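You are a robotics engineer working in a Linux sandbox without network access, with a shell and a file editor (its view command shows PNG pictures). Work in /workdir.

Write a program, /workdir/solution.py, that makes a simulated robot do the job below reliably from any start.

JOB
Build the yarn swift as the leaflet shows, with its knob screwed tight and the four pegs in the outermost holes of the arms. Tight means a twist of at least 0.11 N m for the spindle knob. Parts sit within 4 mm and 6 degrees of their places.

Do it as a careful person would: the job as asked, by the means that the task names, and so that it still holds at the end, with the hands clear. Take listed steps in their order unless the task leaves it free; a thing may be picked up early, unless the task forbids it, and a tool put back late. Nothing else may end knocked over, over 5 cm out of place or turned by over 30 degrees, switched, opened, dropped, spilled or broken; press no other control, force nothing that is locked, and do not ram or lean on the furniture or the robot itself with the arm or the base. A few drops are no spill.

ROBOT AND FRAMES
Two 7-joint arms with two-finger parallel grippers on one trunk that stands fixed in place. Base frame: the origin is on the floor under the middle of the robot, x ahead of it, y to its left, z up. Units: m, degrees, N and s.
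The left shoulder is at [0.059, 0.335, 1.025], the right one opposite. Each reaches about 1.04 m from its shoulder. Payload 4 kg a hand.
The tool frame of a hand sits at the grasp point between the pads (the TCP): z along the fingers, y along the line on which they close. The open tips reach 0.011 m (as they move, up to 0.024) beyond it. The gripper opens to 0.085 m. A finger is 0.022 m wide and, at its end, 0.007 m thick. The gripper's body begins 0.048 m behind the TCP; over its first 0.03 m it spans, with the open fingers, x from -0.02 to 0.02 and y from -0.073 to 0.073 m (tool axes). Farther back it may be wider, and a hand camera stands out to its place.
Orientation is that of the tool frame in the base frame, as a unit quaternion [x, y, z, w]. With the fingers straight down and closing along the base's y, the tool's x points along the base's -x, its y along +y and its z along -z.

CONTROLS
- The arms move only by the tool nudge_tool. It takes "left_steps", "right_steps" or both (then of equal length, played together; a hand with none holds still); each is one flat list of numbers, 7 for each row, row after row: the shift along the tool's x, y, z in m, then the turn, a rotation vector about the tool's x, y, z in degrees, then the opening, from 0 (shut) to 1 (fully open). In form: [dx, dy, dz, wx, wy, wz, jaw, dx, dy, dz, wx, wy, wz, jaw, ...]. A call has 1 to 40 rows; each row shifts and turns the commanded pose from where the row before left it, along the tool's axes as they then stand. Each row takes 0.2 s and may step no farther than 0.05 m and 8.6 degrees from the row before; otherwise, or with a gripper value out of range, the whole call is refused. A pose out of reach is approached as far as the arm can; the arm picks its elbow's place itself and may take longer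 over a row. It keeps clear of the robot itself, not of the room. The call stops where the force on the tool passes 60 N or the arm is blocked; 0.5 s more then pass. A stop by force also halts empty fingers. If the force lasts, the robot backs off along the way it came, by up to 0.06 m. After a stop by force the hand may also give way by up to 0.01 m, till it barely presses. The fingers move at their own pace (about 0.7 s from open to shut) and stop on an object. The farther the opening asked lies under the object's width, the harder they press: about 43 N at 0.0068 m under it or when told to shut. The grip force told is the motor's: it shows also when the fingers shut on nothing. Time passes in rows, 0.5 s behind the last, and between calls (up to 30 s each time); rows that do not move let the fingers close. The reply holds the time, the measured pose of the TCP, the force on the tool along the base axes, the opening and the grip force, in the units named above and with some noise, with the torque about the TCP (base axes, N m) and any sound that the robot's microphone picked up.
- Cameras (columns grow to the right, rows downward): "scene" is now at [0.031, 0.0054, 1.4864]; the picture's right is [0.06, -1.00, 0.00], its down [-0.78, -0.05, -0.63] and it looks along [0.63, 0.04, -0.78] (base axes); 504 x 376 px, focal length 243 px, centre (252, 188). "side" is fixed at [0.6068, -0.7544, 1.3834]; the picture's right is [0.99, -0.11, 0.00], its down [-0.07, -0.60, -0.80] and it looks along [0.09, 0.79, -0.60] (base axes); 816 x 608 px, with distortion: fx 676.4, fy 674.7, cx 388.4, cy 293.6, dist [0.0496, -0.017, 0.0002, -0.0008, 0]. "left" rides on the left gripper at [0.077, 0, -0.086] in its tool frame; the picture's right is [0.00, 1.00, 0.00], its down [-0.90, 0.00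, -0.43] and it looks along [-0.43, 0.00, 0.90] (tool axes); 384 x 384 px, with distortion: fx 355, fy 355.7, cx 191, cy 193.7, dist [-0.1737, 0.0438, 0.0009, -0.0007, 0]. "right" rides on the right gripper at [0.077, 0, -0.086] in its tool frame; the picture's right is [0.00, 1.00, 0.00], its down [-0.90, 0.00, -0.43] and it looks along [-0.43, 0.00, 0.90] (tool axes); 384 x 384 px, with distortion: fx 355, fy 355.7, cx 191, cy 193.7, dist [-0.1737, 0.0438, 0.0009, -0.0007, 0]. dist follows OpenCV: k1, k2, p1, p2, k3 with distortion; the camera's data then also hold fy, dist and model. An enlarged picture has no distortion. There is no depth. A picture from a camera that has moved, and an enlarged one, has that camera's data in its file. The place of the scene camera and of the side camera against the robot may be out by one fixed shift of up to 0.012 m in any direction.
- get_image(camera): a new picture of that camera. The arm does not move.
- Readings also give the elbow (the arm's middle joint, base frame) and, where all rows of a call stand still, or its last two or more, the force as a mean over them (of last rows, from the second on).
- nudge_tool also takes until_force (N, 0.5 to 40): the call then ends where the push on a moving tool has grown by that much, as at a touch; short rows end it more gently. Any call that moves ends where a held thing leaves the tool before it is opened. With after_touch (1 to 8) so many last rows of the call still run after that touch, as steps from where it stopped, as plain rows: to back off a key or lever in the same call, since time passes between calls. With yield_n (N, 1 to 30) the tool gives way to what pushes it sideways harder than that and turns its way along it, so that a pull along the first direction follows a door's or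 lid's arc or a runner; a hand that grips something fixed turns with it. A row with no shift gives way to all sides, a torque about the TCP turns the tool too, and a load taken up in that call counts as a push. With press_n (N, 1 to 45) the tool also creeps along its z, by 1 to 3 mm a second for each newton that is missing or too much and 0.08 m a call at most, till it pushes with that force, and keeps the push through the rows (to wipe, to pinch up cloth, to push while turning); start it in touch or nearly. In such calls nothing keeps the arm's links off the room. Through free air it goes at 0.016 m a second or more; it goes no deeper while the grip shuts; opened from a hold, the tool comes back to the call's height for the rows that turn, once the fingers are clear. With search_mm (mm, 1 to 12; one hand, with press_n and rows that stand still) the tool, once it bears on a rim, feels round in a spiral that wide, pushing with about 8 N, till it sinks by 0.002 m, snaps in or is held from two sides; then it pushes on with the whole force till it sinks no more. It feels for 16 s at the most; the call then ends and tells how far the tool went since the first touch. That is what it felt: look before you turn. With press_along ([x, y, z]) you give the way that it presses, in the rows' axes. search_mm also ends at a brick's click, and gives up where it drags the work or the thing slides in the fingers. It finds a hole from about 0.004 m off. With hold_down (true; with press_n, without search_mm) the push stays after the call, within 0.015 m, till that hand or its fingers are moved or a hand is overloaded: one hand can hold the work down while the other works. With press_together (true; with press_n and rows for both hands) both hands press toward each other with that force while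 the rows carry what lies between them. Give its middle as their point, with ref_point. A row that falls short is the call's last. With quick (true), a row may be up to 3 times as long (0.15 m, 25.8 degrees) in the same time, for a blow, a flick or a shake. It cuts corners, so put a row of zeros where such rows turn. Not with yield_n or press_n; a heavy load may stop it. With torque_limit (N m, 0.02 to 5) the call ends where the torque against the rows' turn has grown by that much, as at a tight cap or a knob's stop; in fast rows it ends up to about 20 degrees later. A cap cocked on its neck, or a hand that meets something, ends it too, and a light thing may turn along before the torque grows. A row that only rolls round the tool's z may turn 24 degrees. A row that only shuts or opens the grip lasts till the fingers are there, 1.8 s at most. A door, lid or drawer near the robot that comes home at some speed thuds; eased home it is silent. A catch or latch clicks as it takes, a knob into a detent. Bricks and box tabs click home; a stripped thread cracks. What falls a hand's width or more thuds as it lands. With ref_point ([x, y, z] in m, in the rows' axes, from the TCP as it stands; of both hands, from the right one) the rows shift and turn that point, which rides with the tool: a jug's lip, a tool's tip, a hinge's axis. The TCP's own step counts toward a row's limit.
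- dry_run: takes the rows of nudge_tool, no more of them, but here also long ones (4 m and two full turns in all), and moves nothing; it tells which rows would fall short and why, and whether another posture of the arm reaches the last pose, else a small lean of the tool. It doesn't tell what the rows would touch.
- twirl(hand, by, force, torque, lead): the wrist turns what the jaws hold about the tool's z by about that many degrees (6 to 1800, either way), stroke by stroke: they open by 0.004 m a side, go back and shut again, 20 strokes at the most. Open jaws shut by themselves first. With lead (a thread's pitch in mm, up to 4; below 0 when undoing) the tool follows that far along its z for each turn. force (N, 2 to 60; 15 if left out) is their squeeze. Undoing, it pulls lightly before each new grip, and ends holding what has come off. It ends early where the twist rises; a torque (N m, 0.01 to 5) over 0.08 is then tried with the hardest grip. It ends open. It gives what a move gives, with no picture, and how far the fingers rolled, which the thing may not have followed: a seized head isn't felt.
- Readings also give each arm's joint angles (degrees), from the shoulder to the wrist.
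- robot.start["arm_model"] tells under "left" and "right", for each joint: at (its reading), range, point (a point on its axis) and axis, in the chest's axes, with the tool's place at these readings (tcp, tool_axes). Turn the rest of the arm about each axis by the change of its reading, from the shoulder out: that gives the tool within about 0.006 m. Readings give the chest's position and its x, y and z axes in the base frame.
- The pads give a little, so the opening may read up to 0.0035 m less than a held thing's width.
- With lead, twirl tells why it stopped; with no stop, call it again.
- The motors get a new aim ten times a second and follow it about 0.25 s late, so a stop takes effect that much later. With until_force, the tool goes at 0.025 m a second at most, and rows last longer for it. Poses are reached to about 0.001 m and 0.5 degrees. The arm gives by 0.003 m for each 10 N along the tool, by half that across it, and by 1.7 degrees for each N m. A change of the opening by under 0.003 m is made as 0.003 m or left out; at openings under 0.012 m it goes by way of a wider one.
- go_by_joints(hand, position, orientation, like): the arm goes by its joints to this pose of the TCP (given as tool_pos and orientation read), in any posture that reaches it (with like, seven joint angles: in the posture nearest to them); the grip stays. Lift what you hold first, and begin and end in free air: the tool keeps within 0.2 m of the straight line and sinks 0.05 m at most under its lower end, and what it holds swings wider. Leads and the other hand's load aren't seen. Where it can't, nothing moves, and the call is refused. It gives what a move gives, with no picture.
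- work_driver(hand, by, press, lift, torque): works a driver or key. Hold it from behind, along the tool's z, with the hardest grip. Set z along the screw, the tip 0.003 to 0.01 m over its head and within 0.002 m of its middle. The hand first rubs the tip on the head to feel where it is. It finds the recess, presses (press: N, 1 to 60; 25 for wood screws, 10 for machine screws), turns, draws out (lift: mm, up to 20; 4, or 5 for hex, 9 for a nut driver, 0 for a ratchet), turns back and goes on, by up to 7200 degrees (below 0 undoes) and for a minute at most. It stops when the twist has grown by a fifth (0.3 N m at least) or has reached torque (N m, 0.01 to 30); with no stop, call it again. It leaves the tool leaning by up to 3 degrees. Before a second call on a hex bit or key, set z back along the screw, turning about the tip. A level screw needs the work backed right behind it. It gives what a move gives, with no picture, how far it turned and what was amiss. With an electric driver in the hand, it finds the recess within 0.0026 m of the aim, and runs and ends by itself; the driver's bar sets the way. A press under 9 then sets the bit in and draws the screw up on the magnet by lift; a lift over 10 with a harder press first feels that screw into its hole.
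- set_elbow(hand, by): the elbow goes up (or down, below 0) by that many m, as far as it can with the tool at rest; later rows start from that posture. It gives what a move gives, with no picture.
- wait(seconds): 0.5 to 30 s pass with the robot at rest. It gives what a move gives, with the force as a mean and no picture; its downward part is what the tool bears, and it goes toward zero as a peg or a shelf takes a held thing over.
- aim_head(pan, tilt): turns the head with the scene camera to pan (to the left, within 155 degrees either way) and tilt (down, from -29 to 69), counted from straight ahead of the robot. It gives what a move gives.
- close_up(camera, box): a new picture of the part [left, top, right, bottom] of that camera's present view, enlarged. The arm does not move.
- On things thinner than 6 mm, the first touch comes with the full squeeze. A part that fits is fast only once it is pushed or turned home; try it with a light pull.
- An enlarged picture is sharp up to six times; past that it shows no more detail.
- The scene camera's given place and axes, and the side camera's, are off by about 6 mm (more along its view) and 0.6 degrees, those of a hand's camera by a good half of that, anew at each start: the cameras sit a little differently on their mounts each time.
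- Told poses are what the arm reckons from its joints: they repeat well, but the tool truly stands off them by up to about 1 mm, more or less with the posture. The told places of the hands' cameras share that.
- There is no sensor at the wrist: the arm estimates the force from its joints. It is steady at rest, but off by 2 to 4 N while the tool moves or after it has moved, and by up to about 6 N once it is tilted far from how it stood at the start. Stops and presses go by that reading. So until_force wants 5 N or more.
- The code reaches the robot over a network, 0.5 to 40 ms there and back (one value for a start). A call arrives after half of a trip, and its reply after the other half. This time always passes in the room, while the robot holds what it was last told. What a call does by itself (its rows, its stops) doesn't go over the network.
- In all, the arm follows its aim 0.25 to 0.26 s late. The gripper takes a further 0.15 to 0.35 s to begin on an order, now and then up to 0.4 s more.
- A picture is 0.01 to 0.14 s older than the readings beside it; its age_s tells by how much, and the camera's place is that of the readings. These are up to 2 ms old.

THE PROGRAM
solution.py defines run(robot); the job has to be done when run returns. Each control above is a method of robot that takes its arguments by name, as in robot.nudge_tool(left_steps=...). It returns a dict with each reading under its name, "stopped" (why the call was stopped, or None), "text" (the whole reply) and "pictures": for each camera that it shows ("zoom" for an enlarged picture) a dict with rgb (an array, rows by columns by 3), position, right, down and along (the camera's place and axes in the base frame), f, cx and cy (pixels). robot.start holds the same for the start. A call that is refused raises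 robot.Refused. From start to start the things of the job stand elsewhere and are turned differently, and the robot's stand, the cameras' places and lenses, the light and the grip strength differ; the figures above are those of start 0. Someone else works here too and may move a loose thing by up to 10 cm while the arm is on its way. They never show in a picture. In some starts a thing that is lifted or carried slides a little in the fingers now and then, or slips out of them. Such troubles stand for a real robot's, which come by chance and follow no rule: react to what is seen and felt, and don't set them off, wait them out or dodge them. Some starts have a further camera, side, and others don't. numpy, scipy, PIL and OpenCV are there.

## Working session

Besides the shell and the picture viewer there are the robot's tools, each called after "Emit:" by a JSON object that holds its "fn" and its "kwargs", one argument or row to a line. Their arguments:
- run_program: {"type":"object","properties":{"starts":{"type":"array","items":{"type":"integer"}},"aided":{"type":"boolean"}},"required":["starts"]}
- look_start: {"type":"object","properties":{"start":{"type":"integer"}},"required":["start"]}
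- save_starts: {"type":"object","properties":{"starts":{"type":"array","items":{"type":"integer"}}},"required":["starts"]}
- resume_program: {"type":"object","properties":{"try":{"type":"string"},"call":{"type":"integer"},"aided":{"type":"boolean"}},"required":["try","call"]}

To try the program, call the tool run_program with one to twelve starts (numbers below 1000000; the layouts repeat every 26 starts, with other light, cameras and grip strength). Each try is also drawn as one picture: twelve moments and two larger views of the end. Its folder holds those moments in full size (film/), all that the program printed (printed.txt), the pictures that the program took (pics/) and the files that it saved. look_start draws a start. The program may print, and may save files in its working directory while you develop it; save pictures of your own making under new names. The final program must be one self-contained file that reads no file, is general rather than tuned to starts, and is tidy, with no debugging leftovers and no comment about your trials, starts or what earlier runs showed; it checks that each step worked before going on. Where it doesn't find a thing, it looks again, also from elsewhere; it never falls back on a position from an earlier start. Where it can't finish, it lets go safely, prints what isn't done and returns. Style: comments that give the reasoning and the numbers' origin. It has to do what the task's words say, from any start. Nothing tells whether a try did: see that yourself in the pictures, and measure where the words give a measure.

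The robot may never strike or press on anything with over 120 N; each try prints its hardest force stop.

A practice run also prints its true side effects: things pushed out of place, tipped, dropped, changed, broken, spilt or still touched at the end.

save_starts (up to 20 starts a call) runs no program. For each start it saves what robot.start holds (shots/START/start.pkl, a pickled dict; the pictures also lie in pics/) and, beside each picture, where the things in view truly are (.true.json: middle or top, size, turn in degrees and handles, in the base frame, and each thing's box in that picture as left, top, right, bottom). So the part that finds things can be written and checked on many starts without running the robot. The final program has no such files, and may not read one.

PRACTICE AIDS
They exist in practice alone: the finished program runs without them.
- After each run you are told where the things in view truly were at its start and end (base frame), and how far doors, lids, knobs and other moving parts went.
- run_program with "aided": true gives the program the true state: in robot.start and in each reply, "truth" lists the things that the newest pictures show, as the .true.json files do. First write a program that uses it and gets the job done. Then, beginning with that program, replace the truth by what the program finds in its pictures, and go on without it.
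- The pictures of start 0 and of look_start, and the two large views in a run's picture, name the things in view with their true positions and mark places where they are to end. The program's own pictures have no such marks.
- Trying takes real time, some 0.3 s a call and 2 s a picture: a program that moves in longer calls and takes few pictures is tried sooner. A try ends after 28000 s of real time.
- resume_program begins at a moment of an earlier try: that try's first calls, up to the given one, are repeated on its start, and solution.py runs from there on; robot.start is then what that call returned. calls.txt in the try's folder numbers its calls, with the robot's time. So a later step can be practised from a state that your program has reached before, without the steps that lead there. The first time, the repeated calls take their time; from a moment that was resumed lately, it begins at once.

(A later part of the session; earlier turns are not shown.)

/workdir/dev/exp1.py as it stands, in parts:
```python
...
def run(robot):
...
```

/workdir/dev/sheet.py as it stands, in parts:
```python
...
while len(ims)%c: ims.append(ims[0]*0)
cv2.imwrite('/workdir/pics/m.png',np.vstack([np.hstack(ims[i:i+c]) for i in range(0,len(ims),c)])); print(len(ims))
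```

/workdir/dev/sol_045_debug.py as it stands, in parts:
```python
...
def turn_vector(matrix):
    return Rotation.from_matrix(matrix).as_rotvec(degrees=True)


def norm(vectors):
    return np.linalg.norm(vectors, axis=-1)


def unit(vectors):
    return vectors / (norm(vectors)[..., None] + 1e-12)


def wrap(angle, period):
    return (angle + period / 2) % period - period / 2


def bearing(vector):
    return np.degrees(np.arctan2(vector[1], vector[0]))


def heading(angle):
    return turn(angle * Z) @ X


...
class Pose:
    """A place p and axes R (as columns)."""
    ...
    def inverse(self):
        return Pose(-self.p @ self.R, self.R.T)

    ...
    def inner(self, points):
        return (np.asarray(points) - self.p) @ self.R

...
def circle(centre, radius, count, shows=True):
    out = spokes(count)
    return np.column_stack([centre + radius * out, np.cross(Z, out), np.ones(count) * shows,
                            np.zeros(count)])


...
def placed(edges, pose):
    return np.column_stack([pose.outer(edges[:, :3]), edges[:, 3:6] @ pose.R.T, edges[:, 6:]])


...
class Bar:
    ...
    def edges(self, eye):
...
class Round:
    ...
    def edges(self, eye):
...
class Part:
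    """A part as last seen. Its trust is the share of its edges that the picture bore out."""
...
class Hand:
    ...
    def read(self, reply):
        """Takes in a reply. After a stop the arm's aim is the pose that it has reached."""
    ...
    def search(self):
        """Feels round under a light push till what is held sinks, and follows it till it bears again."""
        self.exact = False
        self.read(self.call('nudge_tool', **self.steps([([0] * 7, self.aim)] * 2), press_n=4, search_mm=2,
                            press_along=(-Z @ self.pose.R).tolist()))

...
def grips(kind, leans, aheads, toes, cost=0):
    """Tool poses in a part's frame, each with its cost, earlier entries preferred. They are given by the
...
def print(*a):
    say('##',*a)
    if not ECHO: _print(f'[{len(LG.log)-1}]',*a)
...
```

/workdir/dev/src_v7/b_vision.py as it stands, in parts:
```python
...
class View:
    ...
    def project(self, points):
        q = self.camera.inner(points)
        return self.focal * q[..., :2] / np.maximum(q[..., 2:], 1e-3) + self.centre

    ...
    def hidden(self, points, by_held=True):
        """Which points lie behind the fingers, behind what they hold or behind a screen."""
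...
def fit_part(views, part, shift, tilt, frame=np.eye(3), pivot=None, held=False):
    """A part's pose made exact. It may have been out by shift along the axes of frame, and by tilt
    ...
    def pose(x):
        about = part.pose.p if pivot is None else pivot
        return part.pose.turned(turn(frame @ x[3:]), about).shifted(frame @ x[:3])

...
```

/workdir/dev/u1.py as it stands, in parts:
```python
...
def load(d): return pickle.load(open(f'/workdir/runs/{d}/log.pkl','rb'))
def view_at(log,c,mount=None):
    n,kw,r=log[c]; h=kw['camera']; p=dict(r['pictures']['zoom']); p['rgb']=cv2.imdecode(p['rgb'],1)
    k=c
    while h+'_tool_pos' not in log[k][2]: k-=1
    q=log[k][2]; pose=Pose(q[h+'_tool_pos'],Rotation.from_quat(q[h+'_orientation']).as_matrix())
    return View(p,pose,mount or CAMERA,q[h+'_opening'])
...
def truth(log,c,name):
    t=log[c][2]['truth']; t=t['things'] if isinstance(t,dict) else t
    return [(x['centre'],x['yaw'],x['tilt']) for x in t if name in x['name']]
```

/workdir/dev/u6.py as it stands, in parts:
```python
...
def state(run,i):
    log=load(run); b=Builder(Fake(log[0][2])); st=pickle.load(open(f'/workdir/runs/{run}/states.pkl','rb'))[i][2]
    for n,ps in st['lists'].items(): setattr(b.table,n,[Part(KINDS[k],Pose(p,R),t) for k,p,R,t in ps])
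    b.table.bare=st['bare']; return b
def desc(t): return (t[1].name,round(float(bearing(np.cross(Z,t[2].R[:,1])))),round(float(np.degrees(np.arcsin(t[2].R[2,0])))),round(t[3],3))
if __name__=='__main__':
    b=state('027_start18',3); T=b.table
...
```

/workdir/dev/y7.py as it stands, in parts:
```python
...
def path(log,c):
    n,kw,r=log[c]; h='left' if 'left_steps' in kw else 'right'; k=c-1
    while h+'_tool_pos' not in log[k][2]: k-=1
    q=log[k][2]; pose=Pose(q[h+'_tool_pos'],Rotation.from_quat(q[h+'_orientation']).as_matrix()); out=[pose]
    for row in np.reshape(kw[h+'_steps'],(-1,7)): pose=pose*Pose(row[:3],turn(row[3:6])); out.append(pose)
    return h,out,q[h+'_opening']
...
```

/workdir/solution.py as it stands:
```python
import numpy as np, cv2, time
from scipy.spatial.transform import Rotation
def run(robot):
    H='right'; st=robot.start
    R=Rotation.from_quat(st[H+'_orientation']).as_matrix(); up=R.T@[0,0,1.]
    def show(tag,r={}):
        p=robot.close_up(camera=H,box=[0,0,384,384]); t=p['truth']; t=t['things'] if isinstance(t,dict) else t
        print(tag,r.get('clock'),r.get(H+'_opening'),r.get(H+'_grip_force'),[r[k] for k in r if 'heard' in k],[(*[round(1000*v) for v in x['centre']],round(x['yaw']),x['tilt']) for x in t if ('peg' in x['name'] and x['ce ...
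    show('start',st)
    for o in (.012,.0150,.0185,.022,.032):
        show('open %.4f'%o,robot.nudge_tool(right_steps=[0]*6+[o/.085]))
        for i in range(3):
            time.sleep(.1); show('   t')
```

```bash
cd /workdir; cat > dev/z3.py <<'E'
from u1 import *
import glob,os,re
bad={('045_start48',1004),('045_start48',1767),('045_start48',1984),('045_start44',1050),('045_start56',1086),('045_start51',1097),('045_start53',985)}
ups=[]
for d in sorted(glob.glob('/workdir/runs/04[45]_start*')):
    L=open(d+'/detail.txt').read().split('\n'); run=os.path.basename(d); log=None
    for i,l in enumerate(L):
        m=re.match(r'\[(\d+) .*release at \[(.*)\] (\d+)',l)
        if not m: continue
        p=np.array([float(x) for x in m[2].split(',')])
        if p[2]<.83: continue
        log=log or load(run); c=int(m[1]); k=c
        while 'right_tool_pos' not in log[k][2]: k-=1
        h=log[c][1]['camera']; q=log[k][2]; R=Rotation.from_quat(q[h+'_orientation']).as_matrix()
        az=bearing(np.cross(Z,R[:,1])); lean=np.degrees(np.arcsin(R[:,2]@heading(az)))
        li=[x for x in L[max(0,i-40):i] if 'lined' in x][-1]; c0=int(li[1:].split()[0])
        off=np.array([float(x) for x in re.search(r'hole \[(.*?)\]',li)[1].split()])
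        hub0=np.array(truth(log,c0,'spindle foot')[0][0]); hub1=np.array(truth(log,c,'spindle foot')[0][0])
        rad=unit((p-hub1)*(X+Y)); tan=np.cross(Z,rad)
        arms=truth(log,c,'swift arm'); mine=min(arms,key=lambda a:abs(wrap(a[1]+(0 if 1 else 90)-bearing(rad),180)))
        row=f"{run[4:]} {c} {'BAD' if (run,c) in bad else '   '} az {az:.0f} lean {lean:.0f} close-vs-arm {abs(wrap(bearing(R[:,1])-bearing(rad),180)):.0f} off r {off@rad:.1f} t {off@tan:.1f} hubshift r {1000*(hub1-hub0)@rad:.1f} R {1000*norm((p-hub1)[:2]):.1f} z {p[2]} tilt {m[3]} armtilt {mine[2]} grip {q[h+'_grip_force']} open {q[h+'_opening']} npegs {sum(t[0][2]>.84 for t in truth(log,c,'yarn peg'))}"
        (print if lean<0 else ups.append)(row)
print(len(ups)); print('\n'.join(ups[::3]))
E
python3 dev/z3.py
```

```text
start40 1418     az -90 lean -39 close-vs-arm 88 off r -0.9 t 1.4 hubshift r 0.0 R 155.1 z 0.848 tilt 1 armtilt 180 grip 19.8 open 0.0156 npegs 4
start41 1434     az -90 lean -39 close-vs-arm 25 off r -0.6 t 0.3 hubshift r 0.0 R 153.9 z 0.849 tilt 1 armtilt 180 grip 21.5 open 0.0157 npegs 4
start45 907     az -90 lean -40 close-vs-arm 54 off r 0.1 t 0.1 hubshift r 0.0 R 154.8 z 0.849 tilt 0 armtilt 180 grip 40.5 open 0.0152 npegs 3
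start45 1427     az -90 lean -54 close-vs-arm 56 off r -1.1 t 1.1 hubshift r 0.0 R 153.4 z 0.848 tilt 1 armtilt 0 grip 40.5 open 0.0156 npegs 4
start39 1031     az -90 lean -38 close-vs-arm 55 off r -0.2 t -1.3 hubshift r 0.0 R 154.8 z 0.849 tilt 1 armtilt 179 grip 37.9 open 0.0155 npegs 4
start44 1050 BAD az -60 lean -42 close-vs-arm 39 off r 1.2 t 0.5 hubshift r 0.0 R 155.8 z 0.848 tilt 3 armtilt 0 grip 41.4 open 0.0157 npegs 3
start44 1167     az -90 lean -39 close-vs-arm 30 off r 0.6 t 1.3 hubshift r 0.0 R 154.7 z 0.848 tilt 1 armtilt 0 grip 41.5 open 0.0157 npegs 1
start44 1486     az 90 lean -38 close-vs-arm 90 off r 1.1 t 1.4 hubshift r 0.0 R 157.0 z 0.846 tilt 2 armtilt 179 grip 41.8 open 0.0157 npegs 2
start48 840     az -90 lean -39 close-vs-arm 74 off r -0.2 t -0.7 hubshift r 0.0 R 153.8 z 0.849 tilt 1 armtilt 0 grip 29.1 open 0.0159 npegs 3
start48 1004 BAD az -90 lean -37 close-vs-arm 48 off r -1.4 t 0.3 hubshift r 0.0 R 153.6 z 0.848 tilt 3 armtilt 180 grip 28.9 open 0.0155 npegs 2
start48 1302     az -75 lean -40 close-vs-arm 78 off r 0.2 t -0.1 hubshift r 0.0 R 155.3 z 0.848 tilt 1 armtilt 180 grip 29.0 open 0.0155 npegs 1
start48 1481     az -90 lean -37 close-vs-arm 45 off r -0.8 t 0.0 hubshift r 0.0 R 154.9 z 0.849 tilt 3 armtilt 0 grip 28.8 open 0.0159 npegs 2
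start48 1767 BAD az -90 lean -38 close-vs-arm 81 off r -1.3 t -1.1 hubshift r 0.0 R 153.9 z 0.849 tilt 2 armtilt 0 grip 29.0 open 0.0155 npegs 3
start48 1984 BAD az 75 lean -37 close-vs-arm 85 off r 0.7 t 1.9 hubshift r 0.0 R 154.7 z 0.848 tilt 2 armtilt 180 grip 28.4 open 0.0152 npegs 2
start48 2387     az -90 lean -37 close-vs-arm 47 off r -1.5 t -0.9 hubshift r 0.7 R 153.5 z 0.848 tilt 3 armtilt 0 grip 28.5 open 0.0155 npegs 2
start48 3035     az -90 lean -38 close-vs-arm 89 off r 2.1 t 0.5 hubshift r 0.0 R 157.1 z 0.848 tilt 2 armtilt 180 grip 28.6 open 0.0155 npegs 3
start49 923     az -90 lean -38 close-vs-arm 48 off r 0.1 t -1.1 hubshift r 0.0 R 153.6 z 0.849 tilt 2 armtilt 179 grip 23.0 open 0.0156 npegs 4
start50 1045     az 90 lean -39 close-vs-arm 45 off r 1.3 t -2.0 hubshift r 0.0 R 156.3 z 0.847 tilt 2 armtilt 180 grip 36.5 open 0.0155 npegs 1
start50 1295     az 90 lean -34 close-vs-arm 43 off r 0.8 t -2.4 hubshift r 0.0 R 155.1 z 0.849 tilt 3 armtilt 0 grip 36.4 open 0.0152 npegs 2
start50 1649     az 90 lean -39 close-vs-arm 44 off r 0.6 t 0.1 hubshift r 0.0 R 155.6 z 0.848 tilt 1 armtilt 0 grip 37.0 open 0.0152 npegs 3
start50 4473     az -60 lean -39 close-vs-arm 61 off r 0.0 t -4.4 hubshift r 0.0 R 154.0 z 0.848 tilt 1 armtilt 180 grip 37.0 open 0.0155 npegs 1
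start50 4587     az -90 lean -40 close-vs-arm 41 off r -0.5 t 1.8 hubshift r 0.0 R 154.6 z 0.848 tilt 0 armtilt 0 grip 37.1 open 0.0155 npegs 2
start51 1097 BAD az -90 lean -39 close-vs-arm 54 off r -0.4 t 0.1 hubshift r 0.0 R 155.4 z 0.847 tilt 1 armtilt 180 grip 20.9 open 0.016 npegs 2
start53 985 BAD az -90 lean -37 close-vs-arm 45 off r -0.8 t -0.0 hubshift r 0.0 R 154.1 z 0.848 tilt 3 armtilt 180 grip 25.3 open 0.0156 npegs 4
start53 1395     az 90 lean -39 close-vs-arm 40 off r -0.4 t 0.5 hubshift r 0.0 R 155.4 z 0.848 tilt 1 armtilt 180 grip 25.0 open 0.0156 npegs 2
start54 1144     az -60 lean -38 close-vs-arm 46 off r -0.7 t -2.8 hubshift r 0.0 R 152.8 z 0.848 tilt 2 armtilt 0 grip 24.5 open 0.0157 npegs 3
start54 1780     az -75 lean -39 close-vs-arm 73 off r 0.1 t 1.4 hubshift r 0.0 R 154.1 z 0.849 tilt 1 armtilt 180 grip 25.2 open 0.0157 npegs 4
start56 1086 BAD az 90 lean -40 close-vs-arm 77 off r -1.6 t 0.1 hubshift r 0.0 R 153.6 z 0.848 tilt 2 armtilt 0 grip 35.5 open 0.0156 npegs 3
start56 1217     az -90 lean -39 close-vs-arm 46 off r -0.8 t -0.0 hubshift r 0.0 R 153.4 z 0.848 tilt 1 armtilt 0 grip 35.8 open 0.0156 npegs 1
62
start32 561     az 45 lean 22 close-vs-arm 1 off r -0.1 t -0.6 hubshift r 0.0 R 154.2 z 0.847 tilt 1 armtilt 1 grip 24.6 open 0.0159 npegs 1
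start32 869     az 45 lean 22 close-vs-arm 3 off r -1.4 t 1.0 hubshift r 0.0 R 154.3 z 0.847 tilt 0 armtilt 180 grip 25.0 open 0.0159 npegs 3
start39 719     az 45 lean 23 close-vs-arm 2 off r -1.5 t 0.4 hubshift r 0.0 R 155.6 z 0.846 tilt 0 armtilt 179 grip 37.8 open 0.0158 npegs 2
start40 847     az 45 lean 23 close-vs-arm 1 off r -0.1 t -0.6 hubshift r 0.0 R 154.2 z 0.849 tilt 0 armtilt 0 grip 20.0 open 0.016 npegs 3
start41 700     az 45 lean 22 close-vs-arm 1 off r -0.8 t 0.1 hubshift r 0.0 R 153.5 z 0.848 tilt 0 armtilt 0 grip 22.0 open 0.0159 npegs 3
start44 585     az 45 lean 22 close-vs-arm 2 off r 0.0 t -2.4 hubshift r 0.0 R 155.0 z 0.848 tilt 0 armtilt 180 grip 41.7 open 0.016 npegs 2
start44 1346     az 45 lean 22 close-vs-arm 2 off r 0.1 t 0.3 hubshift r 0.0 R 155.7 z 0.848 tilt 0 armtilt 0 grip 41.6 open 0.016 npegs 3
start45 733     az -45 lean 22 close-vs-arm 9 off r 0.1 t 0.1 hubshift r 0.0 R 153.4 z 0.849 tilt 0 armtilt 0 grip 41.0 open 0.0152 npegs 2
start46 925     az 15 lean 28 close-vs-arm 73 off r 0.1 t 0.4 hubshift r 0.0 R 154.1 z 0.847 tilt 0 armtilt 0 grip 31.9 open 0.016 npegs 3
start48 577     az 45 lean 22 close-vs-arm 0 off r -0.1 t -0.7 hubshift r 0.0 R 155.6 z 0.846 tilt 0 armtilt 179 grip 29.1 open 0.0159 npegs 2
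start48 988     az 45 lean 22 close-vs-arm 0 off r -0.1 t -0.7 hubshift r 0.0 R 154.1 z 0.85 tilt 1 armtilt 180 grip 28.5 open 0.0155 npegs 3
start38 802     az 45 lean 23 close-vs-arm 3 off r -0.0 t 1.0 hubshift r 0.0 R 155.1 z 0.849 tilt 1 armtilt 0 grip 19.4 open 0.016 npegs 3
start39 768     az 45 lean 22 close-vs-arm 2 off r -0.8 t -1.1 hubshift r 0.0 R 154.3 z 0.848 tilt 0 armtilt 0 grip 38.0 open 0.0158 npegs 3
start48 497     az 45 lean 22 close-vs-arm 0 off r -0.1 t -0.7 hubshift r 0.0 R 153.4 z 0.849 tilt 0 armtilt 0 grip 28.6 open 0.0159 npegs 1
start49 603     az 45 lean 22 close-vs-arm 2 off r -0.1 t 1.9 hubshift r 0.0 R 154.9 z 0.848 tilt 0 armtilt 0 grip 22.8 open 0.0161 npegs 1
start50 510     az 45 lean 22 close-vs-arm 0 off r 0.6 t 0.0 hubshift r 0.0 R 156.3 z 0.848 tilt 0 armtilt 0 grip 36.9 open 0.0161 npegs 1
start50 3159     az 0 lean 22 close-vs-arm 2 off r 0.1 t 3.3 hubshift r 0.0 R 154.1 z 0.847 tilt 0 armtilt 180 grip 36.3 open 0.0155 npegs 3
start51 771     az 45 lean 22 close-vs-arm 1 off r -0.8 t 0.1 hubshift r 0.0 R 153.5 z 0.848 tilt 0 armtilt 0 grip 20.7 open 0.016 npegs 3
start53 879     az 45 lean 22 close-vs-arm 4 off r 0.1 t 1.1 hubshift r 0.0 R 155.1 z 0.848 tilt 0 armtilt 0 grip 25.1 open 0.016 npegs 3
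start54 823     az 45 lean 22 close-vs-arm 2 off r -0.0 t -1.0 hubshift r 0.0 R 154.3 z 0.848 tilt 0 armtilt 180 grip 25.5 open 0.0159 npegs 2
start56 700     az 45 lean 22 close-vs-arm 0 off r -0.1 t 0.7 hubshift r 0.0 R 154.1 z 0.847 tilt 0 armtilt 0 grip 35.9 open 0.0156 npegs 1
```

```bash
cd /workdir; rm -rf dev/q; mkdir -p dev/q; for v in 0 1 2 3 4; do touch dev/q/$v; done; cat > dev/exp1.py <<'E'
import numpy as np, cv2, time, os
from scipy.spatial.transform import Rotation
def run(robot):
    v=None
    for n in sorted(os.listdir('/workdir/dev/q')):
        try: os.remove('/workdir/dev/q/'+n); v=int(n); break
        except OSError as e: print(e)
    H='right'; st=robot.start
    R=Rotation.from_quat(st[H+'_orientation']).as_matrix(); p=np.array(st[H+'_tool_pos'])
    def show(tag,r={}):
        q=robot.close_up(camera=H,box=[0,0,384,384]); t=q['truth']; t=t['things'] if isinstance(t,dict) else t
        print(tag,r.get(H+'_tool_pos'),[r[k] for k in r if 'heard' in k],[(*[round(1000*v) for v in x['centre']],round(x['yaw']),x['tilt']) for x in t if ('peg' in x['name'] and x['centre'][2]>.8 or 'swift arm' in x['name'])])
    rad=np.array([.588,-.809,0]); mouth=np.array([.72,-.154,.811])
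    sh,tu={0:([0,0,.002],0),1:(rad*.0012,0),2:(-rad*.0012,0),3:([0,0,0],1.5),4:([0,0,0],-1.5)}[v]
    print('variant',v,sh,tu)
    show('moved',robot.nudge_tool(right_steps=[*map(float,(R.T@sh).round(4)),0,tu,0,0]+[0]*14,ref_point=list(map(float,R.T@(mouth-p)))))
    show('open',robot.nudge_tool(right_steps=[0]*6+[.032/.085]))
    show('wait',robot.wait(seconds=1))
E
cp dev/exp1.py solution.py
```

```text
(no output)
```

Emit:
{"fn": "resume_program", "kwargs": {
  "try": "045_start51",
  "call": 1096,
  "aided": true
}}

```text
start 51: the program ran to its end; ended at 1629 s after 6 calls; force stops 0; side effects: ys peg1 on the floor; picture: runs/048_start51/film.png
truly, at the start (base frame, m): spindle foot middle [0.714, -0.137, 0.789], turned -10.0 degrees; cross foot middle [0.688, 0.168, 0.758], turned 0.0 degrees; spindle spacer middle [0.532, -0.38, 0.755], turned -173.0 degrees; nylon washer middle [0.735, -0.385, 0.757], turned -90.0 degrees; nylon washer middle [0.795, -0.385, 0.757], turned -90.0 degrees; swift arm middle [0.688, 0.236, 0.755], turned 0.0 degrees; swift arm middle [0.689, 0.302, 0.755], turned 0.0 degrees; yarn peg middle [0.615, -0.305, 0.792], turned -90.0 degrees; yarn peg middle [0.672, -0.305, 0.792], turned -90.0 degrees; yarn peg middle [0.729, -0.305, 0.792], turned -90.0 degrees; yarn peg middle [0.786, -0.305, 0.792], turned -90.0 degrees; spindle knob middle [0.607, -0.353, 0.757], turned 177.0 degrees; arm board middle [0.688, 0.236, 0.743], turned -90.0 degrees; peg board middle [0.7, -0.345, 0.751], turned -90.0 degrees
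truly, at the end (base frame, m): spindle foot middle [0.629, -0.028, 0.789], turned 90.0 degrees; cross foot middle [0.629, -0.029, 0.752], turned 0.0 degrees; spindle spacer middle [0.629, -0.028, 0.779], turned -166.0 degrees; nylon washer middle [0.629, -0.029, 0.821], turned 33.0 degrees; swift arm middle [0.629, -0.029, 0.809], turned -143.0 degrees; swift arm middle [0.629, -0.029, 0.809], turned -54.0 degrees; yarn peg middle [0.539, 0.096, 0.849], turned 139.0 degrees; yarn peg middle [0.914, -0.259, 0.748], turned -175.0 degrees; yarn peg middle [0.72, -0.155, 0.847], turned 29.0 degrees; spindle knob middle [0.629, -0.028, 0.836], turned 118.0 degrees; peg board middle [0.7, -0.345, 0.751], turned -90.0 degrees; swift leaflet middle [1.009, -0.074, 0.873], turned -83.0 degrees; arm board middle [0.688, 0.236, 0.743], turned -90.0 degrees
variant 0 [0, 0, 0.002] 0
moved [0.7197, -0.169, 0.8802] [] [(629, -29, 809, -143, 0), (629, -29, 809, -54, 180), (539, 96, 848, 139, 0), (720, -154, 849, 29, 1)]
open [0.7197, -0.1691, 0.8801] [] [(629, -29, 809, -143, 0), (629, -29, 809, -54, 180), (539, 96, 849, 139, 0), (720, -155, 847, 29, 0)]
wait [0.7197, -0.1691, 0.8801] [] [(629, -29, 809, -143, 0), (629, -29, 809, -54, 180), (539, 96, 849, 139, 0), (720, -155, 847, 29, 0)]
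```

Emit:
{"fn": "resume_program", "kwargs": {
  "try": "045_start51",
  "call": 1096,
  "aided": true
}}

```text
start 51: the program ran to its end; ended at 1629 s after 6 calls; force stops 0; side effects: ys peg1 on the floor; picture: runs/049_start51/film.png
truly, at the start (base frame, m): spindle foot middle [0.714, -0.137, 0.789], turned -10.0 degrees; cross foot middle [0.688, 0.168, 0.758], turned 0.0 degrees; spindle spacer middle [0.532, -0.38, 0.755], turned -173.0 degrees; nylon washer middle [0.735, -0.385, 0.757], turned -90.0 degrees; nylon washer middle [0.795, -0.385, 0.757], turned -90.0 degrees; swift arm middle [0.688, 0.236, 0.755], turned 0.0 degrees; swift arm middle [0.689, 0.302, 0.755], turned 0.0 degrees; yarn peg middle [0.615, -0.305, 0.792], turned -90.0 degrees; yarn peg middle [0.672, -0.305, 0.792], turned -90.0 degrees; yarn peg middle [0.729, -0.305, 0.792], turned -90.0 degrees; yarn peg middle [0.786, -0.305, 0.792], turned -90.0 degrees; spindle knob middle [0.607, -0.353, 0.757], turned 177.0 degrees; arm board middle [0.688, 0.236, 0.743], turned -90.0 degrees; peg board middle [0.7, -0.345, 0.751], turned -90.0 degrees
truly, at the end (base frame, m): spindle foot middle [0.629, -0.029, 0.789], turned 90.0 degrees; cross foot middle [0.629, -0.028, 0.752], turned 0.0 degrees; spindle spacer middle [0.629, -0.028, 0.779], turned -166.0 degrees; nylon washer middle [0.629, -0.029, 0.821], turned 32.0 degrees; swift arm middle [0.629, -0.029, 0.809], turned -143.0 degrees; swift arm middle [0.629, -0.029, 0.809], turned -54.0 degrees; yarn peg middle [0.539, 0.096, 0.849], turned 139.0 degrees; yarn peg middle [0.914, -0.259, 0.748], turned -175.0 degrees; yarn peg middle [0.721, -0.155, 0.847], turned 29.0 degrees; spindle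 knob middle [0.629, -0.029, 0.836], turned 118.0 degrees; peg board middle [0.7, -0.345, 0.751], turned -90.0 degrees; swift leaflet middle [1.009, -0.074, 0.873], turned -83.0 degrees; arm board middle [0.688, 0.236, 0.743], turned -90.0 degrees
variant 1 [ 0.0007056 -0.0009708  0.       ] 0
moved [0.72, -0.1697, 0.8783] [] [(629, -29, 809, -143, 0), (629, -29, 809, -54, 180), (539, 96, 848, 139, 0), (720, -154, 847, 29, 1)]
open [0.7208, -0.1703, 0.8781] [] [(629, -29, 809, -143, 0), (629, -29, 809, -54, 180), (539, 96, 849, 139, 0), (721, -155, 847, 29, 0)]
wait [0.7208, -0.1702, 0.8781] [] [(629, -29, 809, -143, 0), (629, -29, 809, -54, 180), (539, 96, 849, 139, 0), (721, -155, 847, 29, 0)]
```

Emit:
{"fn": "resume_program", "kwargs": {
  "try": "045_start51",
  "call": 1096,
  "aided": true
}}

```text
start 51: the program ran to its end; ended at 1629 s after 6 calls; force stops 0; side effects: ys peg1 on the floor; picture: runs/050_start51/film.png
truly, at the start (base frame, m): spindle foot middle [0.714, -0.137, 0.789], turned -10.0 degrees; cross foot middle [0.688, 0.168, 0.758], turned 0.0 degrees; spindle spacer middle [0.532, -0.38, 0.755], turned -173.0 degrees; nylon washer middle [0.735, -0.385, 0.757], turned -90.0 degrees; nylon washer middle [0.795, -0.385, 0.757], turned -90.0 degrees; swift arm middle [0.688, 0.236, 0.755], turned 0.0 degrees; swift arm middle [0.689, 0.302, 0.755], turned 0.0 degrees; yarn peg middle [0.615, -0.305, 0.792], turned -90.0 degrees; yarn peg middle [0.672, -0.305, 0.792], turned -90.0 degrees; yarn peg middle [0.729, -0.305, 0.792], turned -90.0 degrees; yarn peg middle [0.786, -0.305, 0.792], turned -90.0 degrees; spindle knob middle [0.607, -0.353, 0.757], turned 177.0 degrees; arm board middle [0.688, 0.236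, 0.743], turned -90.0 degrees; peg board middle [0.7, -0.345, 0.751], turned -90.0 degrees
truly, at the end (base frame, m): spindle foot middle [0.629, -0.028, 0.789], turned 90.0 degrees; cross foot middle [0.629, -0.028, 0.752], turned 0.0 degrees; spindle spacer middle [0.629, -0.028, 0.779], turned -166.0 degrees; nylon washer middle [0.628, -0.029, 0.821], turned 32.0 degrees; swift arm middle [0.629, -0.029, 0.809], turned -143.0 degrees; swift arm middle [0.629, -0.029, 0.809], turned -54.0 degrees; yarn peg middle [0.539, 0.096, 0.849], turned 139.0 degrees; yarn peg middle [0.914, -0.259, 0.748], turned -175.0 degrees; yarn peg middle [0.719, -0.155, 0.847], turned 29.0 degrees; spindle knob middle [0.629, -0.028, 0.836], turned 118.0 degrees; peg board middle [0.7, -0.345, 0.751], turned -90.0 degrees; swift leaflet middle [1.009, -0.074, 0.873], turned -83.0 degrees; arm board middle [0.688, 0.236, 0.743], turned -90.0 degrees
variant 2 [-0.0007056  0.0009708 -0.       ] 0
moved [0.719, -0.1683, 0.8784] [] [(629, -29, 809, -143, 0), (629, -29, 809, -54, 180), (538, 96, 848, 139, 0), (719, -153, 847, 29, 2)]
open [0.719, -0.1682, 0.8783] [] [(629, -29, 809, -143, 0), (629, -29, 809, -54, 180), (539, 96, 849, 139, 0), (719, -155, 847, 29, 1)]
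wait [0.719, -0.1683, 0.8784] [] [(629, -29, 809, -143, 0), (629, -29, 809, -54, 180), (539, 96, 849, 139, 0), (719, -155, 847, 29, 0)]
```

Emit:
{"fn": "resume_program", "kwargs": {
  "try": "045_start51",
  "call": 1096,
  "aided": true
}}

```text
start 51: the program ran to its end; ended at 1629 s after 6 calls; force stops 0; side effects: ys peg1 on the floor; ys peg2 on the floor; picture: runs/051_start51/film.png
truly, at the start (base frame, m): spindle foot middle [0.714, -0.137, 0.789], turned -10.0 degrees; cross foot middle [0.688, 0.168, 0.758], turned 0.0 degrees; spindle spacer middle [0.532, -0.38, 0.755], turned -173.0 degrees; nylon washer middle [0.735, -0.385, 0.757], turned -90.0 degrees; nylon washer middle [0.795, -0.385, 0.757], turned -90.0 degrees; swift arm middle [0.688, 0.236, 0.755], turned 0.0 degrees; swift arm middle [0.689, 0.302, 0.755], turned 0.0 degrees; yarn peg middle [0.615, -0.305, 0.792], turned -90.0 degrees; yarn peg middle [0.672, -0.305, 0.792], turned -90.0 degrees; yarn peg middle [0.729, -0.305, 0.792], turned -90.0 degrees; yarn peg middle [0.786, -0.305, 0.792], turned -90.0 degrees; spindle knob middle [0.607, -0.353, 0.757], turned 177.0 degrees; arm board middle [0.688, 0.236, 0.743], turned -90.0 degrees; peg board middle [0.7, -0.345, 0.751], turned -90.0 degrees
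truly, at the end (base frame, m): spindle foot middle [0.628, -0.028, 0.789], turned 90.0 degrees; cross foot middle [0.628, -0.028, 0.752], turned 0.0 degrees; spindle spacer middle [0.628, -0.028, 0.779], turned -162.0 degrees; nylon washer middle [0.628, -0.028, 0.797], turned -72.0 degrees; nylon washer middle [0.628, -0.028, 0.821], turned 59.0 degrees; swift arm middle [0.628, -0.027, 0.809], turned -111.0 degrees; swift arm middle [0.628, -0.027, 0.809], turned -21.0 degrees; yarn peg middle [0.484, 0.03, 0.842], turned 113.0 degrees; yarn peg middle [0.914, -0.259, 0.748], turned -175.0 degrees; yarn peg middle [0.672, -0.106, 0.775], turned -167.0 degrees; spindle knob middle [0.628, -0.028, 0.836], turned 118.0 degrees; peg board middle [0.7, -0.345, 0.751], turned -90.0 degrees; swift leaflet middle [1.009, -0.074, 0.873], turned -83.0 degrees; arm board middle [0.688, 0.236, 0.743], turned -90.0 degrees
variant 3 [0, 0, 0] 1.5
moved [0.7198, -0.1674, 0.8783] [] [(629, -29, 809, -143, 0), (629, -29, 809, -54, 180), (539, 96, 849, 139, 0), (720, -153, 847, 29, 3)]
open [0.7198, -0.1674, 0.8782] [] [(629, -29, 809, -141, 0), (629, -29, 809, -50, 180), (538, 89, 852, 144, 12), (728, -149, 847, -13, 0)]
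wait [0.7198, -0.1674, 0.8783] [] [(628, -27, 809, -111, 1), (628, -27, 809, -21, 178), (484, 30, 842, 113, 1)]
```

Emit:
{"fn": "resume_program", "kwargs": {
  "try": "045_start51",
  "call": 1096,
  "aided": true
}}

```text
start 51: the program ran to its end; ended at 1629 s after 6 calls; force stops 0; side effects: ys peg1 on the floor; picture: runs/052_start51/film.png
truly, at the start (base frame, m): spindle foot middle [0.714, -0.137, 0.789], turned -10.0 degrees; cross foot middle [0.688, 0.168, 0.758], turned 0.0 degrees; spindle spacer middle [0.532, -0.38, 0.755], turned -173.0 degrees; nylon washer middle [0.735, -0.385, 0.757], turned -90.0 degrees; nylon washer middle [0.795, -0.385, 0.757], turned -90.0 degrees; swift arm middle [0.688, 0.236, 0.755], turned 0.0 degrees; swift arm middle [0.689, 0.302, 0.755], turned 0.0 degrees; yarn peg middle [0.615, -0.305, 0.792], turned -90.0 degrees; yarn peg middle [0.672, -0.305, 0.792], turned -90.0 degrees; yarn peg middle [0.729, -0.305, 0.792], turned -90.0 degrees; yarn peg middle [0.786, -0.305, 0.792], turned -90.0 degrees; spindle knob middle [0.607, -0.353, 0.757], turned 177.0 degrees; arm board middle [0.688, 0.236, 0.743], turned -90.0 degrees; peg board middle [0.7, -0.345, 0.751], turned -90.0 degrees
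truly, at the end (base frame, m): spindle foot middle [0.629, -0.029, 0.789], turned 90.0 degrees; cross foot middle [0.629, -0.029, 0.752], turned 0.0 degrees; spindle spacer middle [0.629, -0.028, 0.779], turned -166.0 degrees; nylon washer middle [0.629, -0.029, 0.821], turned 32.0 degrees; swift arm middle [0.629, -0.029, 0.809], turned -143.0 degrees; swift arm middle [0.629, -0.029, 0.809], turned -54.0 degrees; yarn peg middle [0.539, 0.096, 0.849], turned 139.0 degrees; yarn peg middle [0.914, -0.259, 0.748], turned -175.0 degrees; yarn peg middle [0.72, -0.155, 0.847], turned 29.0 degrees; spindle knob middle [0.629, -0.029, 0.836], turned 118.0 degrees; peg board middle [0.7, -0.345, 0.751], turned -90.0 degrees; swift leaflet middle [1.009, -0.074, 0.873], turned -83.0 degrees; arm board middle [0.688, 0.236, 0.743], turned -90.0 degrees
variant 4 [0, 0, 0] -1.5
moved [0.7201, -0.1711, 0.8777] [] [(629, -29, 809, -143, 0), (629, -29, 809, -54, 180), (539, 96, 848, 139, 0), (720, -155, 847, 29, 0)]
open [0.7201, -0.1711, 0.8779] [] [(629, -29, 809, -143, 0), (629, -29, 809, -54, 180), (539, 96, 849, 139, 0), (720, -155, 847, 29, 0)]
wait [0.7201, -0.1711, 0.8778] [] [(629, -29, 809, -143, 0), (629, -29, 809, -54, 180), (539, 96, 849, 139, 0), (720, -155, 847, 29, 0)]
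```

```bash
cd /workdir; ls dev/q; sed -n 1,215p src/b_vision.py
```

```text
# ----------------------------------------------------------------------------------- vision

# Colours as (log G, log R/G, log B/G) less those of the table top in the same picture, which
# takes out exposure and colour cast. They are medians over many pictures; second entries are the
# same surface in shade. Brightness scatters four to five times as much as hue.
COLOURS = [('table', (0, 0, 0)), ('table', (-0.45, 0, 0)),
           ('floor', (-0.45, 0.11, 0.03)),
           ('light wood', (-0.25, 0.17, -0.23)), ('light wood', (-0.55, 0.2, -0.28)),
           ('dark wood', (-1.0, 0.27, -0.14)), ('dark wood', (-1.45, 0.22, -0.08)),
           ('white', (0.15, -0.07, 0.13)), ('white', (-0.15, -0.07, 0.13)),
           ('purple', (-0.85, 0.39, 0.7)), ('purple', (-1.4, 0.33, 0.6)),
           ('board', (-0.85, -0.13, 0.21)),
           ('black', (-1.4, -0.07, 0.19))]
COLOUR_SCATTER = np.array([0.22, 0.045, 0.06])
NEAREST, LEAFLET = 0.49, 0.92    # how far ahead the table begins, and the leaflet's stand on it


class View:
    """An undistorted picture from a hand's camera, with that camera's place."""

    def __init__(self, picture, tool, mount, opening, held=None):
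        self.rgb = picture['rgb'].astype(np.float32)
        self.focal = picture['f']
        self.centre = np.array([picture['cx'], picture['cy']]) - 0.5
        self.size = np.array(self.rgb.shape[1::-1])
        self.tool, self.camera, self.opening, self.held = tool, tool * mount, opening, held
        self.labels = self.white = None
        self.screens = []    # further parts that are known to stand in the way of the eye

    def project(self, points):
        q = self.camera.inner(points)
        return self.focal * q[..., :2] / np.maximum(q[..., 2:], 1e-3) + self.centre

    def framed(self, points, margin=3):
        pixels = self.project(points)
        return ((pixels > margin) & (pixels < self.size - 1 - margin)).all(-1)

    def shows(self, part):
        return np.mean(self.framed(part.points) & ~self.hidden(part.points)) > 0.9

    def overlaps(self, part, other):
        """Whether the middle of part lies on other in this picture."""
        return norm(self.project(other.points) - self.project(part.pose.p)).min() < 6

    def hidden(self, points, by_held=True):
        """Which points lie behind the fingers, behind what they hold or behind a screen."""
        blocks = [(self.tool, low - 0.0005, high + 0.0005)
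                  for low, high in finger_boxes(self.opening)]
        blocks += [(part.pose, -part.kind.half, part.kind.half) for part in self.screens]
        if self.held and by_held:
            half = self.held.kind.half + 0.001
            blocks.append((self.tool * self.held.pose, -half, half))
        result = np.zeros(len(points), bool)
        for frame, low, high in blocks:
            eye = frame.inner(self.camera.p)
            sight = frame.inner(points) - eye + 1e-9
            a, b = (low - eye) / sight, (high - eye) / sight
            enters, leaves = np.minimum(a, b).max(1), np.maximum(a, b).min(1)
            result |= (enters < np.minimum(leaves, 1)) & (leaves > 0)
        return result

    def mask(self, colour):
        """The pixels that show the given colour; for None, those not covered by the fingers."""
        if self.labels is None:
            grid = np.indices(self.rgb.shape[:2]).reshape(2, -1).T[:, ::-1]
            rays = np.column_stack([(grid - self.centre) / self.focal, np.ones(len(grid))])
            free = ~self.hidden(self.camera.outer(rays)).reshape(self.rgb.shape[:2])
            self.free = cv2.erode(free.astype(np.uint8), np.ones((5, 5))) > 0
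            red, green, blue = np.log(cv2.GaussianBlur(self.rgb, (0, 0), 0.7) + 4).transpose(2, 0, 1)
            tone = np.dstack([green, red - green, blue - green])
            if self.white is None:    # from high above, the table makes up most of the brighter half
                self.white = np.median(tone[self.free & (green > np.median(green[self.free]))], 0)
            self.labels = np.argmin([norm((tone - self.white - c) / COLOUR_SCATTER) for _, c in COLOURS], 0)
        wanted = np.array([colour in (name, None) for name, _ in COLOURS])
        return (wanted[self.labels] & self.free).astype(np.float32)

    def coloured(self, part):
        """The share of a part's place in this picture that has its colour, but for 4 mm of blurred rim."""
        points = part.pose.outer(part.kind.body * (1 - 0.004 / part.kind.half).clip(0))
        points = points[self.framed(points) & ~self.hidden(points)]
        column, row = np.rint(self.project(points)).astype(int).T
        return self.mask(part.kind.colour)[row, column].sum() / max(len(points), 1)

    def from_above(self, image, plane, pitch, shape):
        """Resamples an image of this view onto a grid that starts at the origin of plane."""
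        local = self.camera.inverse() * plane
        lens = np.array([[self.focal, 0, self.centre[0]], [0, self.focal, self.centre[1]], Z])
        warp = lens @ np.column_stack([local.R[:, :2] * pitch, local.p])
        return cv2.warpPerspective(image, warp, shape, flags=cv2.INTER_LINEAR | cv2.WARP_INVERSE_MAP)

    def across(self, edges, span):
        """Edge strength along each sample's normal, in half pixels from -span to span."""
        pixels = self.project(edges[:, :3])
        along = unit(self.project(edges[:, :3] + 1e-4 * edges[:, 3:6]) - pixels)
        normal = along[:, ::-1] * [1, -1]
        steps = np.arange(-span - 1, span + 1.1, 0.5)
        profile = 0
        for aside in (-1.5, 0, 1.5):
            q = np.float32((pixels + aside * along)[:, None] + steps[:, None] * normal[:, None])
            profile += cv2.remap(self.rgb, q[..., 0], q[..., 1], cv2.INTER_CUBIC,
                                 borderMode=cv2.BORDER_REPLICATE) / 3
        change = profile[:, 4:] - profile[:, :-4]
        level = (profile[:, 4:] + profile[:, :-4]).mean(2) / 2
        side = edges[:, 7:]
        strength = np.where(side == 0, norm(change) / np.sqrt(3), change.mean(2) * side).clip(0)
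        return pixels, normal, strength, strength / (level + 20)


def fit(views, model, scatter, usable):
    """Fits a model's edges to pictures.

    model(x, view) gives the edge samples for the parameters x, which are expected within about
    scatter of zero; usable(points, view) tells which samples are in sight. Returns x and the
    support: the share of samples that end on a clear edge.
    """
    scatter = np.array(scatter, float)
    random = np.random.default_rng(0)
    u = np.zeros(len(scatter))    # x in units of scatter
    for search in (1.0, 0.25, 0, 0):
        samples, slopes, slack = [], [], []
        for view in views:
            edges = model(u * scatter, view)
            keep = (edges[:, 6] > 0) & view.framed(edges[:, :3]) & usable(edges[:, :3], view)
            if keep.any():
                pixels, normal, *_ = view.across(edges[keep], 0)
                moved = [view.project(model(u * scatter + step, view)[keep, :3]) - pixels
                         for step in 0.01 * np.diag(scatter)]
                # A sample that jumps has changed over from one edge to another, and tells nothing.
                slopes.append(100 * ((np.array(moved) * normal).sum(2) * (norm(moved) < 1)).T)
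                samples.append((view, edges[keep]))
                # Rims are polygons and corners a little rounded: 0.25 mm of slack, or a pixel.
                slack.append(np.maximum(1, 0.00025 * view.focal / norm(edges[keep, :3] - view.camera.p)))
        if sum(map(len, slack)) < 16:
            return u * scatter, 0.0
        slopes, slack = np.vstack(slopes), np.concatenate(slack)
        sway = np.percentile(norm(slopes), 80)
        span = int(np.clip(3 * search * sway, 3 * slack.max() + 1, 80))
        strength, contrast = map(np.vstack, zip(*[v.across(e, span)[2:] for v, e in samples]))
        step = best_step(contrast, slopes, u, search, sway, random) if search else 0 * u
        offsets, clear = nearest_edges(strength, contrast, slopes @ step, slack)
        for _ in range(6):    # least squares in which stray edges lose their weight
            weight = clear * (2 / slack / (1 + (1.5 * (offsets - slopes @ step) / slack) ** 2)) ** 2
            step = np.linalg.solve(slopes.T * weight @ slopes + np.eye(len(u)),
                                   slopes.T @ (weight * offsets) - u)
        u = u + step
    return u * scatter, np.mean((abs(offsets - slopes @ step) < slack) & (clear > 0.25))


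def best_step(contrast, slopes, u, search, sway, random):
    """A random search, from coarse to fine, for the step that puts most samples on edges."""
    count, width = contrast.shape
    best = np.zeros((1, len(u)))
    for spread in search * 1.3 * 0.45 ** np.arange(5):
        score = cv2.GaussianBlur(np.float32(contrast.clip(0, 0.25)), (0, 1),
                                 max(1.5, 0.3 * spread * sway))
        score = np.pad(score / (score.max() + 1e-6), ((0, 0), (1, 1)))
        tries = best[random.integers(len(best), size=1200)]
        tries = np.vstack([best, tries + spread * random.standard_normal(tries.shape)])
        columns = np.rint(2 * tries @ slopes.T + (width + 1) / 2).astype(int).clip(0, width + 1)
        merit = score[np.arange(count), columns].mean(1) - 0.004 * ((u + tries) ** 2).sum(1)
        best = tries[np.argsort(-merit)[:20]]
    return best[0]


def nearest_edges(strength, contrast, expected, slack):
    """For each sample, where the strong edge next to its expected offset lies, and how clear."""
    rows, last = np.arange(len(strength)), strength.shape[1] - 1
    offsets = (np.arange(last + 1) - last / 2) / 2
    peaks = np.zeros_like(strength)
    peaks[:, 1:-1] = strength[:, 1:-1] * (strength[:, 1:-1] >= np.maximum(strength[:, :-2], strength[:, 2:]))
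    near = np.exp(-0.5 * ((offsets - expected[:, None]) / (1.5 * slack[:, None])) ** 2)
    at = (peaks * near).argmax(1).clip(1, last - 1)
    a, b, c = (strength[rows, at + i] for i in (-1, 0, 1))
    fraction = ((c - a) / np.maximum(2 * b - a - c, 1e-6)).clip(-1, 1) / 4
    return offsets[at] + fraction, (contrast[rows, at] / 0.15).clip(0, 1) ** 2


def fit_part(views, part, shift, tilt, frame=np.eye(3), pivot=None, held=False):
    """A part's pose made exact. It may have been out by shift along the axes of frame, and by tilt
    round them at the pivot. A held part's pose is in the tool frame."""
    def pose(x):
        about = part.pose.p if pivot is None else pivot
        return part.pose.turned(turn(frame @ x[3:]), about).shifted(frame @ x[:3])

    def model(x, view):
        place = view.tool * pose(x) if held else pose(x)
        return placed(part.kind.edges(place.inner(view.camera.p)), place)

    scatter = np.concatenate([np.ones(3) * shift, np.ones(3) * tilt])
    x, support = fit(views, model, scatter, lambda points, view: ~view.hidden(points, not held))
    return Part(part.kind, pose(x), support)


def refit(views, part, shift=0.003):
    """Fits a part that is at rest, and keeps a bar that lies flat so."""
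    tilt = 0.01 if isinstance(part.kind, Bar) and part.tilt < 0.1 else 2
    return fit_part(views, part, shift, [tilt, tilt, 1.5])


def settle(views, part):
    """Fits a part that may have been dropped or pushed about: it may lean on something, lie on its
    side or on its head, or lie higher than the table, which is nearer along the line of sight."""
    kind, over = part.kind, Pose(0 * Z, turn(180 * X))
    best = refit(views, part, 0.004)
    if best.trust < 0.75 or part.tilt > 45:
        postures = [part.pose.R]
        if kind is PEG and part.tilt > 45:
            postures.append(part.pose.R @ over.R)
        elif kind in (SPACER, WASHER, KNOB):
            postures += [turn(tilt * way) for tilt, count in ((20, 6), (50, 12), (90, 12))
                         for way in spokes(count)]
        sight = between(Z, unit(views[0].camera.p - part.pose.p))
        for axes in postures:
```

```bash
cd /workdir; sed -n 215,320p src/b_vision.py; cat > dev/z4.py <<'E'
from u6 import *
def hold_views(run,c):
    log=load(run); h=log[c][1]['camera']; st=pickle.load(open(f'/workdir/runs/{run}/states.pkl','rb'))[-1][2]['hands'][h=='right']
    return log,view_at(log,c,Pose(st[0],st[1]))
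if __name__=='__main__':
    ims=[]
    for run,c,p in (('045_start53',966,[2.34,-.14,28.37]),('045_start53',959,[1.93,-.15,28.35])):
        log,v=hold_views(run,c); g=grips(PEG,(-40,),(-.0175,),(.035,))[0][1].inverse(); held=Part(PEG,Pose(np.array(p)/1000,g.R)); v.held=held
        for pitch in (4,.01):
            f=fit_part([v],held,[.002,.0003,.002],[.3,pitch,.3],pivot=0*Z,held=True); print(run,c,pitch,f.trust,f.pose.p*1000,turn_vector(f.pose.R@g.R.T))
        im=cv2.resize(v.rgb.astype(np.uint8)[...,::-1],None,fx=2,fy=2,interpolation=cv2.INTER_CUBIC).copy(); pl=v.tool*f.pose; e=placed(PEG.edges(pl.inner(v.camera.p)),pl); e=e[(e[:,6]>0)&~v.hidden(e[:,:3],False)]
        for q in v.project(e[:,:3]): cv2.circle(im,tuple(np.rint((q*2+.5)*16).astype(int)),16,(0,255,0),-1,cv2.LINE_AA,4)
        ims.append(im[:,im.shape[1]//4:3*im.shape[1]//4]); print(im.shape)
    cv2.imwrite('/workdir/pics/m.png',np.hstack(ims))
E
python3 dev/z4.py
```

```text
        for axes in postures:
            rough = fit_part(views, Part(kind, Pose(part.pose.p, axes)), [0.004, 0.004, 0.015], 6, sight)
            best = max(best, rough, key=lambda found: found.trust + 0.05 * (found.tilt < 6))
        sunk = max(TABLE - best.points[:, 2].min(), 0)    # depth is what one picture tells worst
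        best.pose = best.pose.shifted(sight[:, 2] * sunk / sight[2, 2])
    axis = best.pose.R[:, 2]
    if kind is KNOB and best.tilt < 45:
        upper_end = Pose(best.pose.p + np.sign(axis[2]) * kind.half[2] * axis, best.pose.R)
        if (fit_part(views, Part(Mouth, upper_end), 0.001, 0.01).trust > 0.5) == (axis[2] > 0):
            best.pose = best.pose * over
    # Where both ends are alike, the top is the one that the hand can raise: the upper or the nearer.
    elif kind in (SPACER, WASHER) and axis @ (Z - 0.3 * X) < 0:
        best.pose = best.pose * over
    return best


def fit_mount(views):
    """Where the camera truly sits on the hand, from how the finger pads look to it.

    It may be some 3 mm and 0.3 degrees off its stated place, and each opening 0.2 mm off its reading.
    """
    def mount(x):
        return Pose(CAMERA.p + x[:3], turn(x[3:6]) @ CAMERA.R)

    def model(x, view):
        pads = pad_edges(view.opening + x[6 + views.index(view)])
        return placed(pads, view.camera * mount(x).inverse())

    x, support = fit(views, model, [0.003] * 3 + [0.3] * 3 + [0.0002] * len(views),
                     lambda points, view: True)
    return mount(x), support


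def patches(view, colour, heights, length, width, yaws, known=()):
    """Centres and yaws of footprints of one size that have this colour at all the heights, apart from
    where the known bars are."""
    pitch = min(0.003, width / 8)
    count = int(0.66 / pitch)
    inner = (round(length / pitch) | 1, round(width / pitch) | 1)
    outer = (inner[0] + 6, inner[1] + 6)
    share = np.prod(inner) / np.prod(outer)
    image = np.dstack([view.mask(colour), view.mask(None)])
    for bar in known:
        corners = view.project(bar.pose.outer(lattice(-bar.kind.half, bar.kind.half, 1)))
        cv2.fillConvexPoly(image, cv2.convexHull(np.int32(corners.round())), (0, 1))
    found = []
    for yaw in yaws:
        plane = Pose(view.camera.p * (X + Y), turn(yaw * Z)) * Pose(-pitch * count / 2 * (X + Y))
        plan = np.min([view.from_above(image, plane.shifted(h * Z), pitch, (count, count))
                       for h in heights], 0)
        inside, whole = cv2.blur(plan, inner), cv2.blur(plan, outer)
        around = (whole[..., 0] - share * inside[..., 0]) / (1 - share)
        # Filled with the colour and with little of it around; what is out of sight counts half.
        score = (inside[..., 0] + (1 - inside[..., 1]) / 2 - around) * (inside[..., 1] > 0.6)
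        rows, columns = np.nonzero((score > 0.5) & (score >= cv2.dilate(score, np.ones((7, 7)))))
        found += [(score[r, c], plane.outer([c * pitch, r * pitch, 0]), yaw)
                  for r, c in zip(rows, columns)]
    kept = []
    for _, centre, yaw in sorted(found, key=lambda f: -f[0]):
        room = np.array([length, width]) * 0.75
        if not any((abs(Pose(c, turn(y * Z)).inner(centre)[:2]) < room).all() for c, y in kept):
            kept.append((centre, yaw))
    return kept


def find_bars(view, choices, enlarge):
    """The bars whose laps a view from high above shows. Which of the choices (kind, roll) each one is
    shows only in an enlarged picture: the feet differ by the spindle's tip, the arms by their laps."""
    model = choices[0][0]
    found = []
    for centre, yaw in patches(view, model.colour, (TABLE + 0.008, TABLE + model.height),
                               model.length, model.width, range(0, 180, 3)):
        guess = Pose(centre + (TABLE + 0.004 + model.height / 2) * Z, turn(yaw * Z))
        marks = guess.outer([-0.04 * X, 0.04 * X, SPINDLE * Z * (model is FOOT)])
        if not view.framed(marks, 20).all():
            continue
        lap = enlarge(marks)
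        fits = [refit([view, lap], Part(kind, guess * Pose(0 * Z, turn(roll * X))), 0.004)
                for kind, roll in choices]
        if model is FOOT:
            tip = fit_part([lap], Part(Tip, fits[0].pose * Pose(SPINDLE * Z)), 0.0025, 0.01)
            bar = fits[0] if tip.trust > 0.5 else fits[1]
        else:
            bar = max(fits, key=lambda bar: refit([lap], bar, 0.001).trust)
        found.append(bar if bar.trust > 0.6 else settle([view, lap], bar))
    return found


def spot_rounds(view, kind, known):
    """Rough guesses at the turned parts of one kind that a view from high above shows."""
    # Pegs stand in their rack, washers lie on posts, the others on a board or on the table.
    bottom = TABLE + (0.022 if kind is PEG else 0.014 if kind is WASHER else 0.003)
    side = 0.85 * kind.width    # a square of about the circle's area
    bars = [part for part in known if isinstance(part.kind, Bar) and part.kind.colour == kind.colour]
    spots = patches(view, kind.colour, (bottom + 0.003, bottom + kind.height - 0.003), side, side, [0], bars)
    poses = [Pose(centre + (bottom + kind.height / 2) * Z) for centre, _ in spots]
    if kind is PEG:    # only a peg looks quite different when it has fallen over
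        lying = patches(view, kind.colour, [TABLE + 0.011], kind.height, kind.width, range(0, 180, 6))
        poses += [Pose(centre + (TABLE + 0.011) * Z, turn(yaw * Z) @ turn(90 * Y)) for centre, yaw in lying]
    # The leaflet's pictures pass for any part but a peg.
    return [Part(kind, pose) for pose in poses
            if NEAREST < pose.p[0] and (pose.p[0] < LEAFLET - 0.04 or kind is PEG)]
045_start53 966 4 0.8636363636363636 [ 2.21 -0.14 28.47] [ 0.1  -2.49 -0.13]
045_start53 966 0.01 0.8426966292134831 [ 1.24 -0.2  29.12] [-0.02 -0.   -0.07]
(768, 768, 3)
045_start53 959 4 0.9659090909090909 [ 1.92 -0.12 28.36] [ 0.2  -1.26 -0.17]
045_start53 959 0.01 0.9550561797752809 [ 1.45 -0.13 28.68] [ 0.2  -0.   -0.12]
(768, 768, 3)
```

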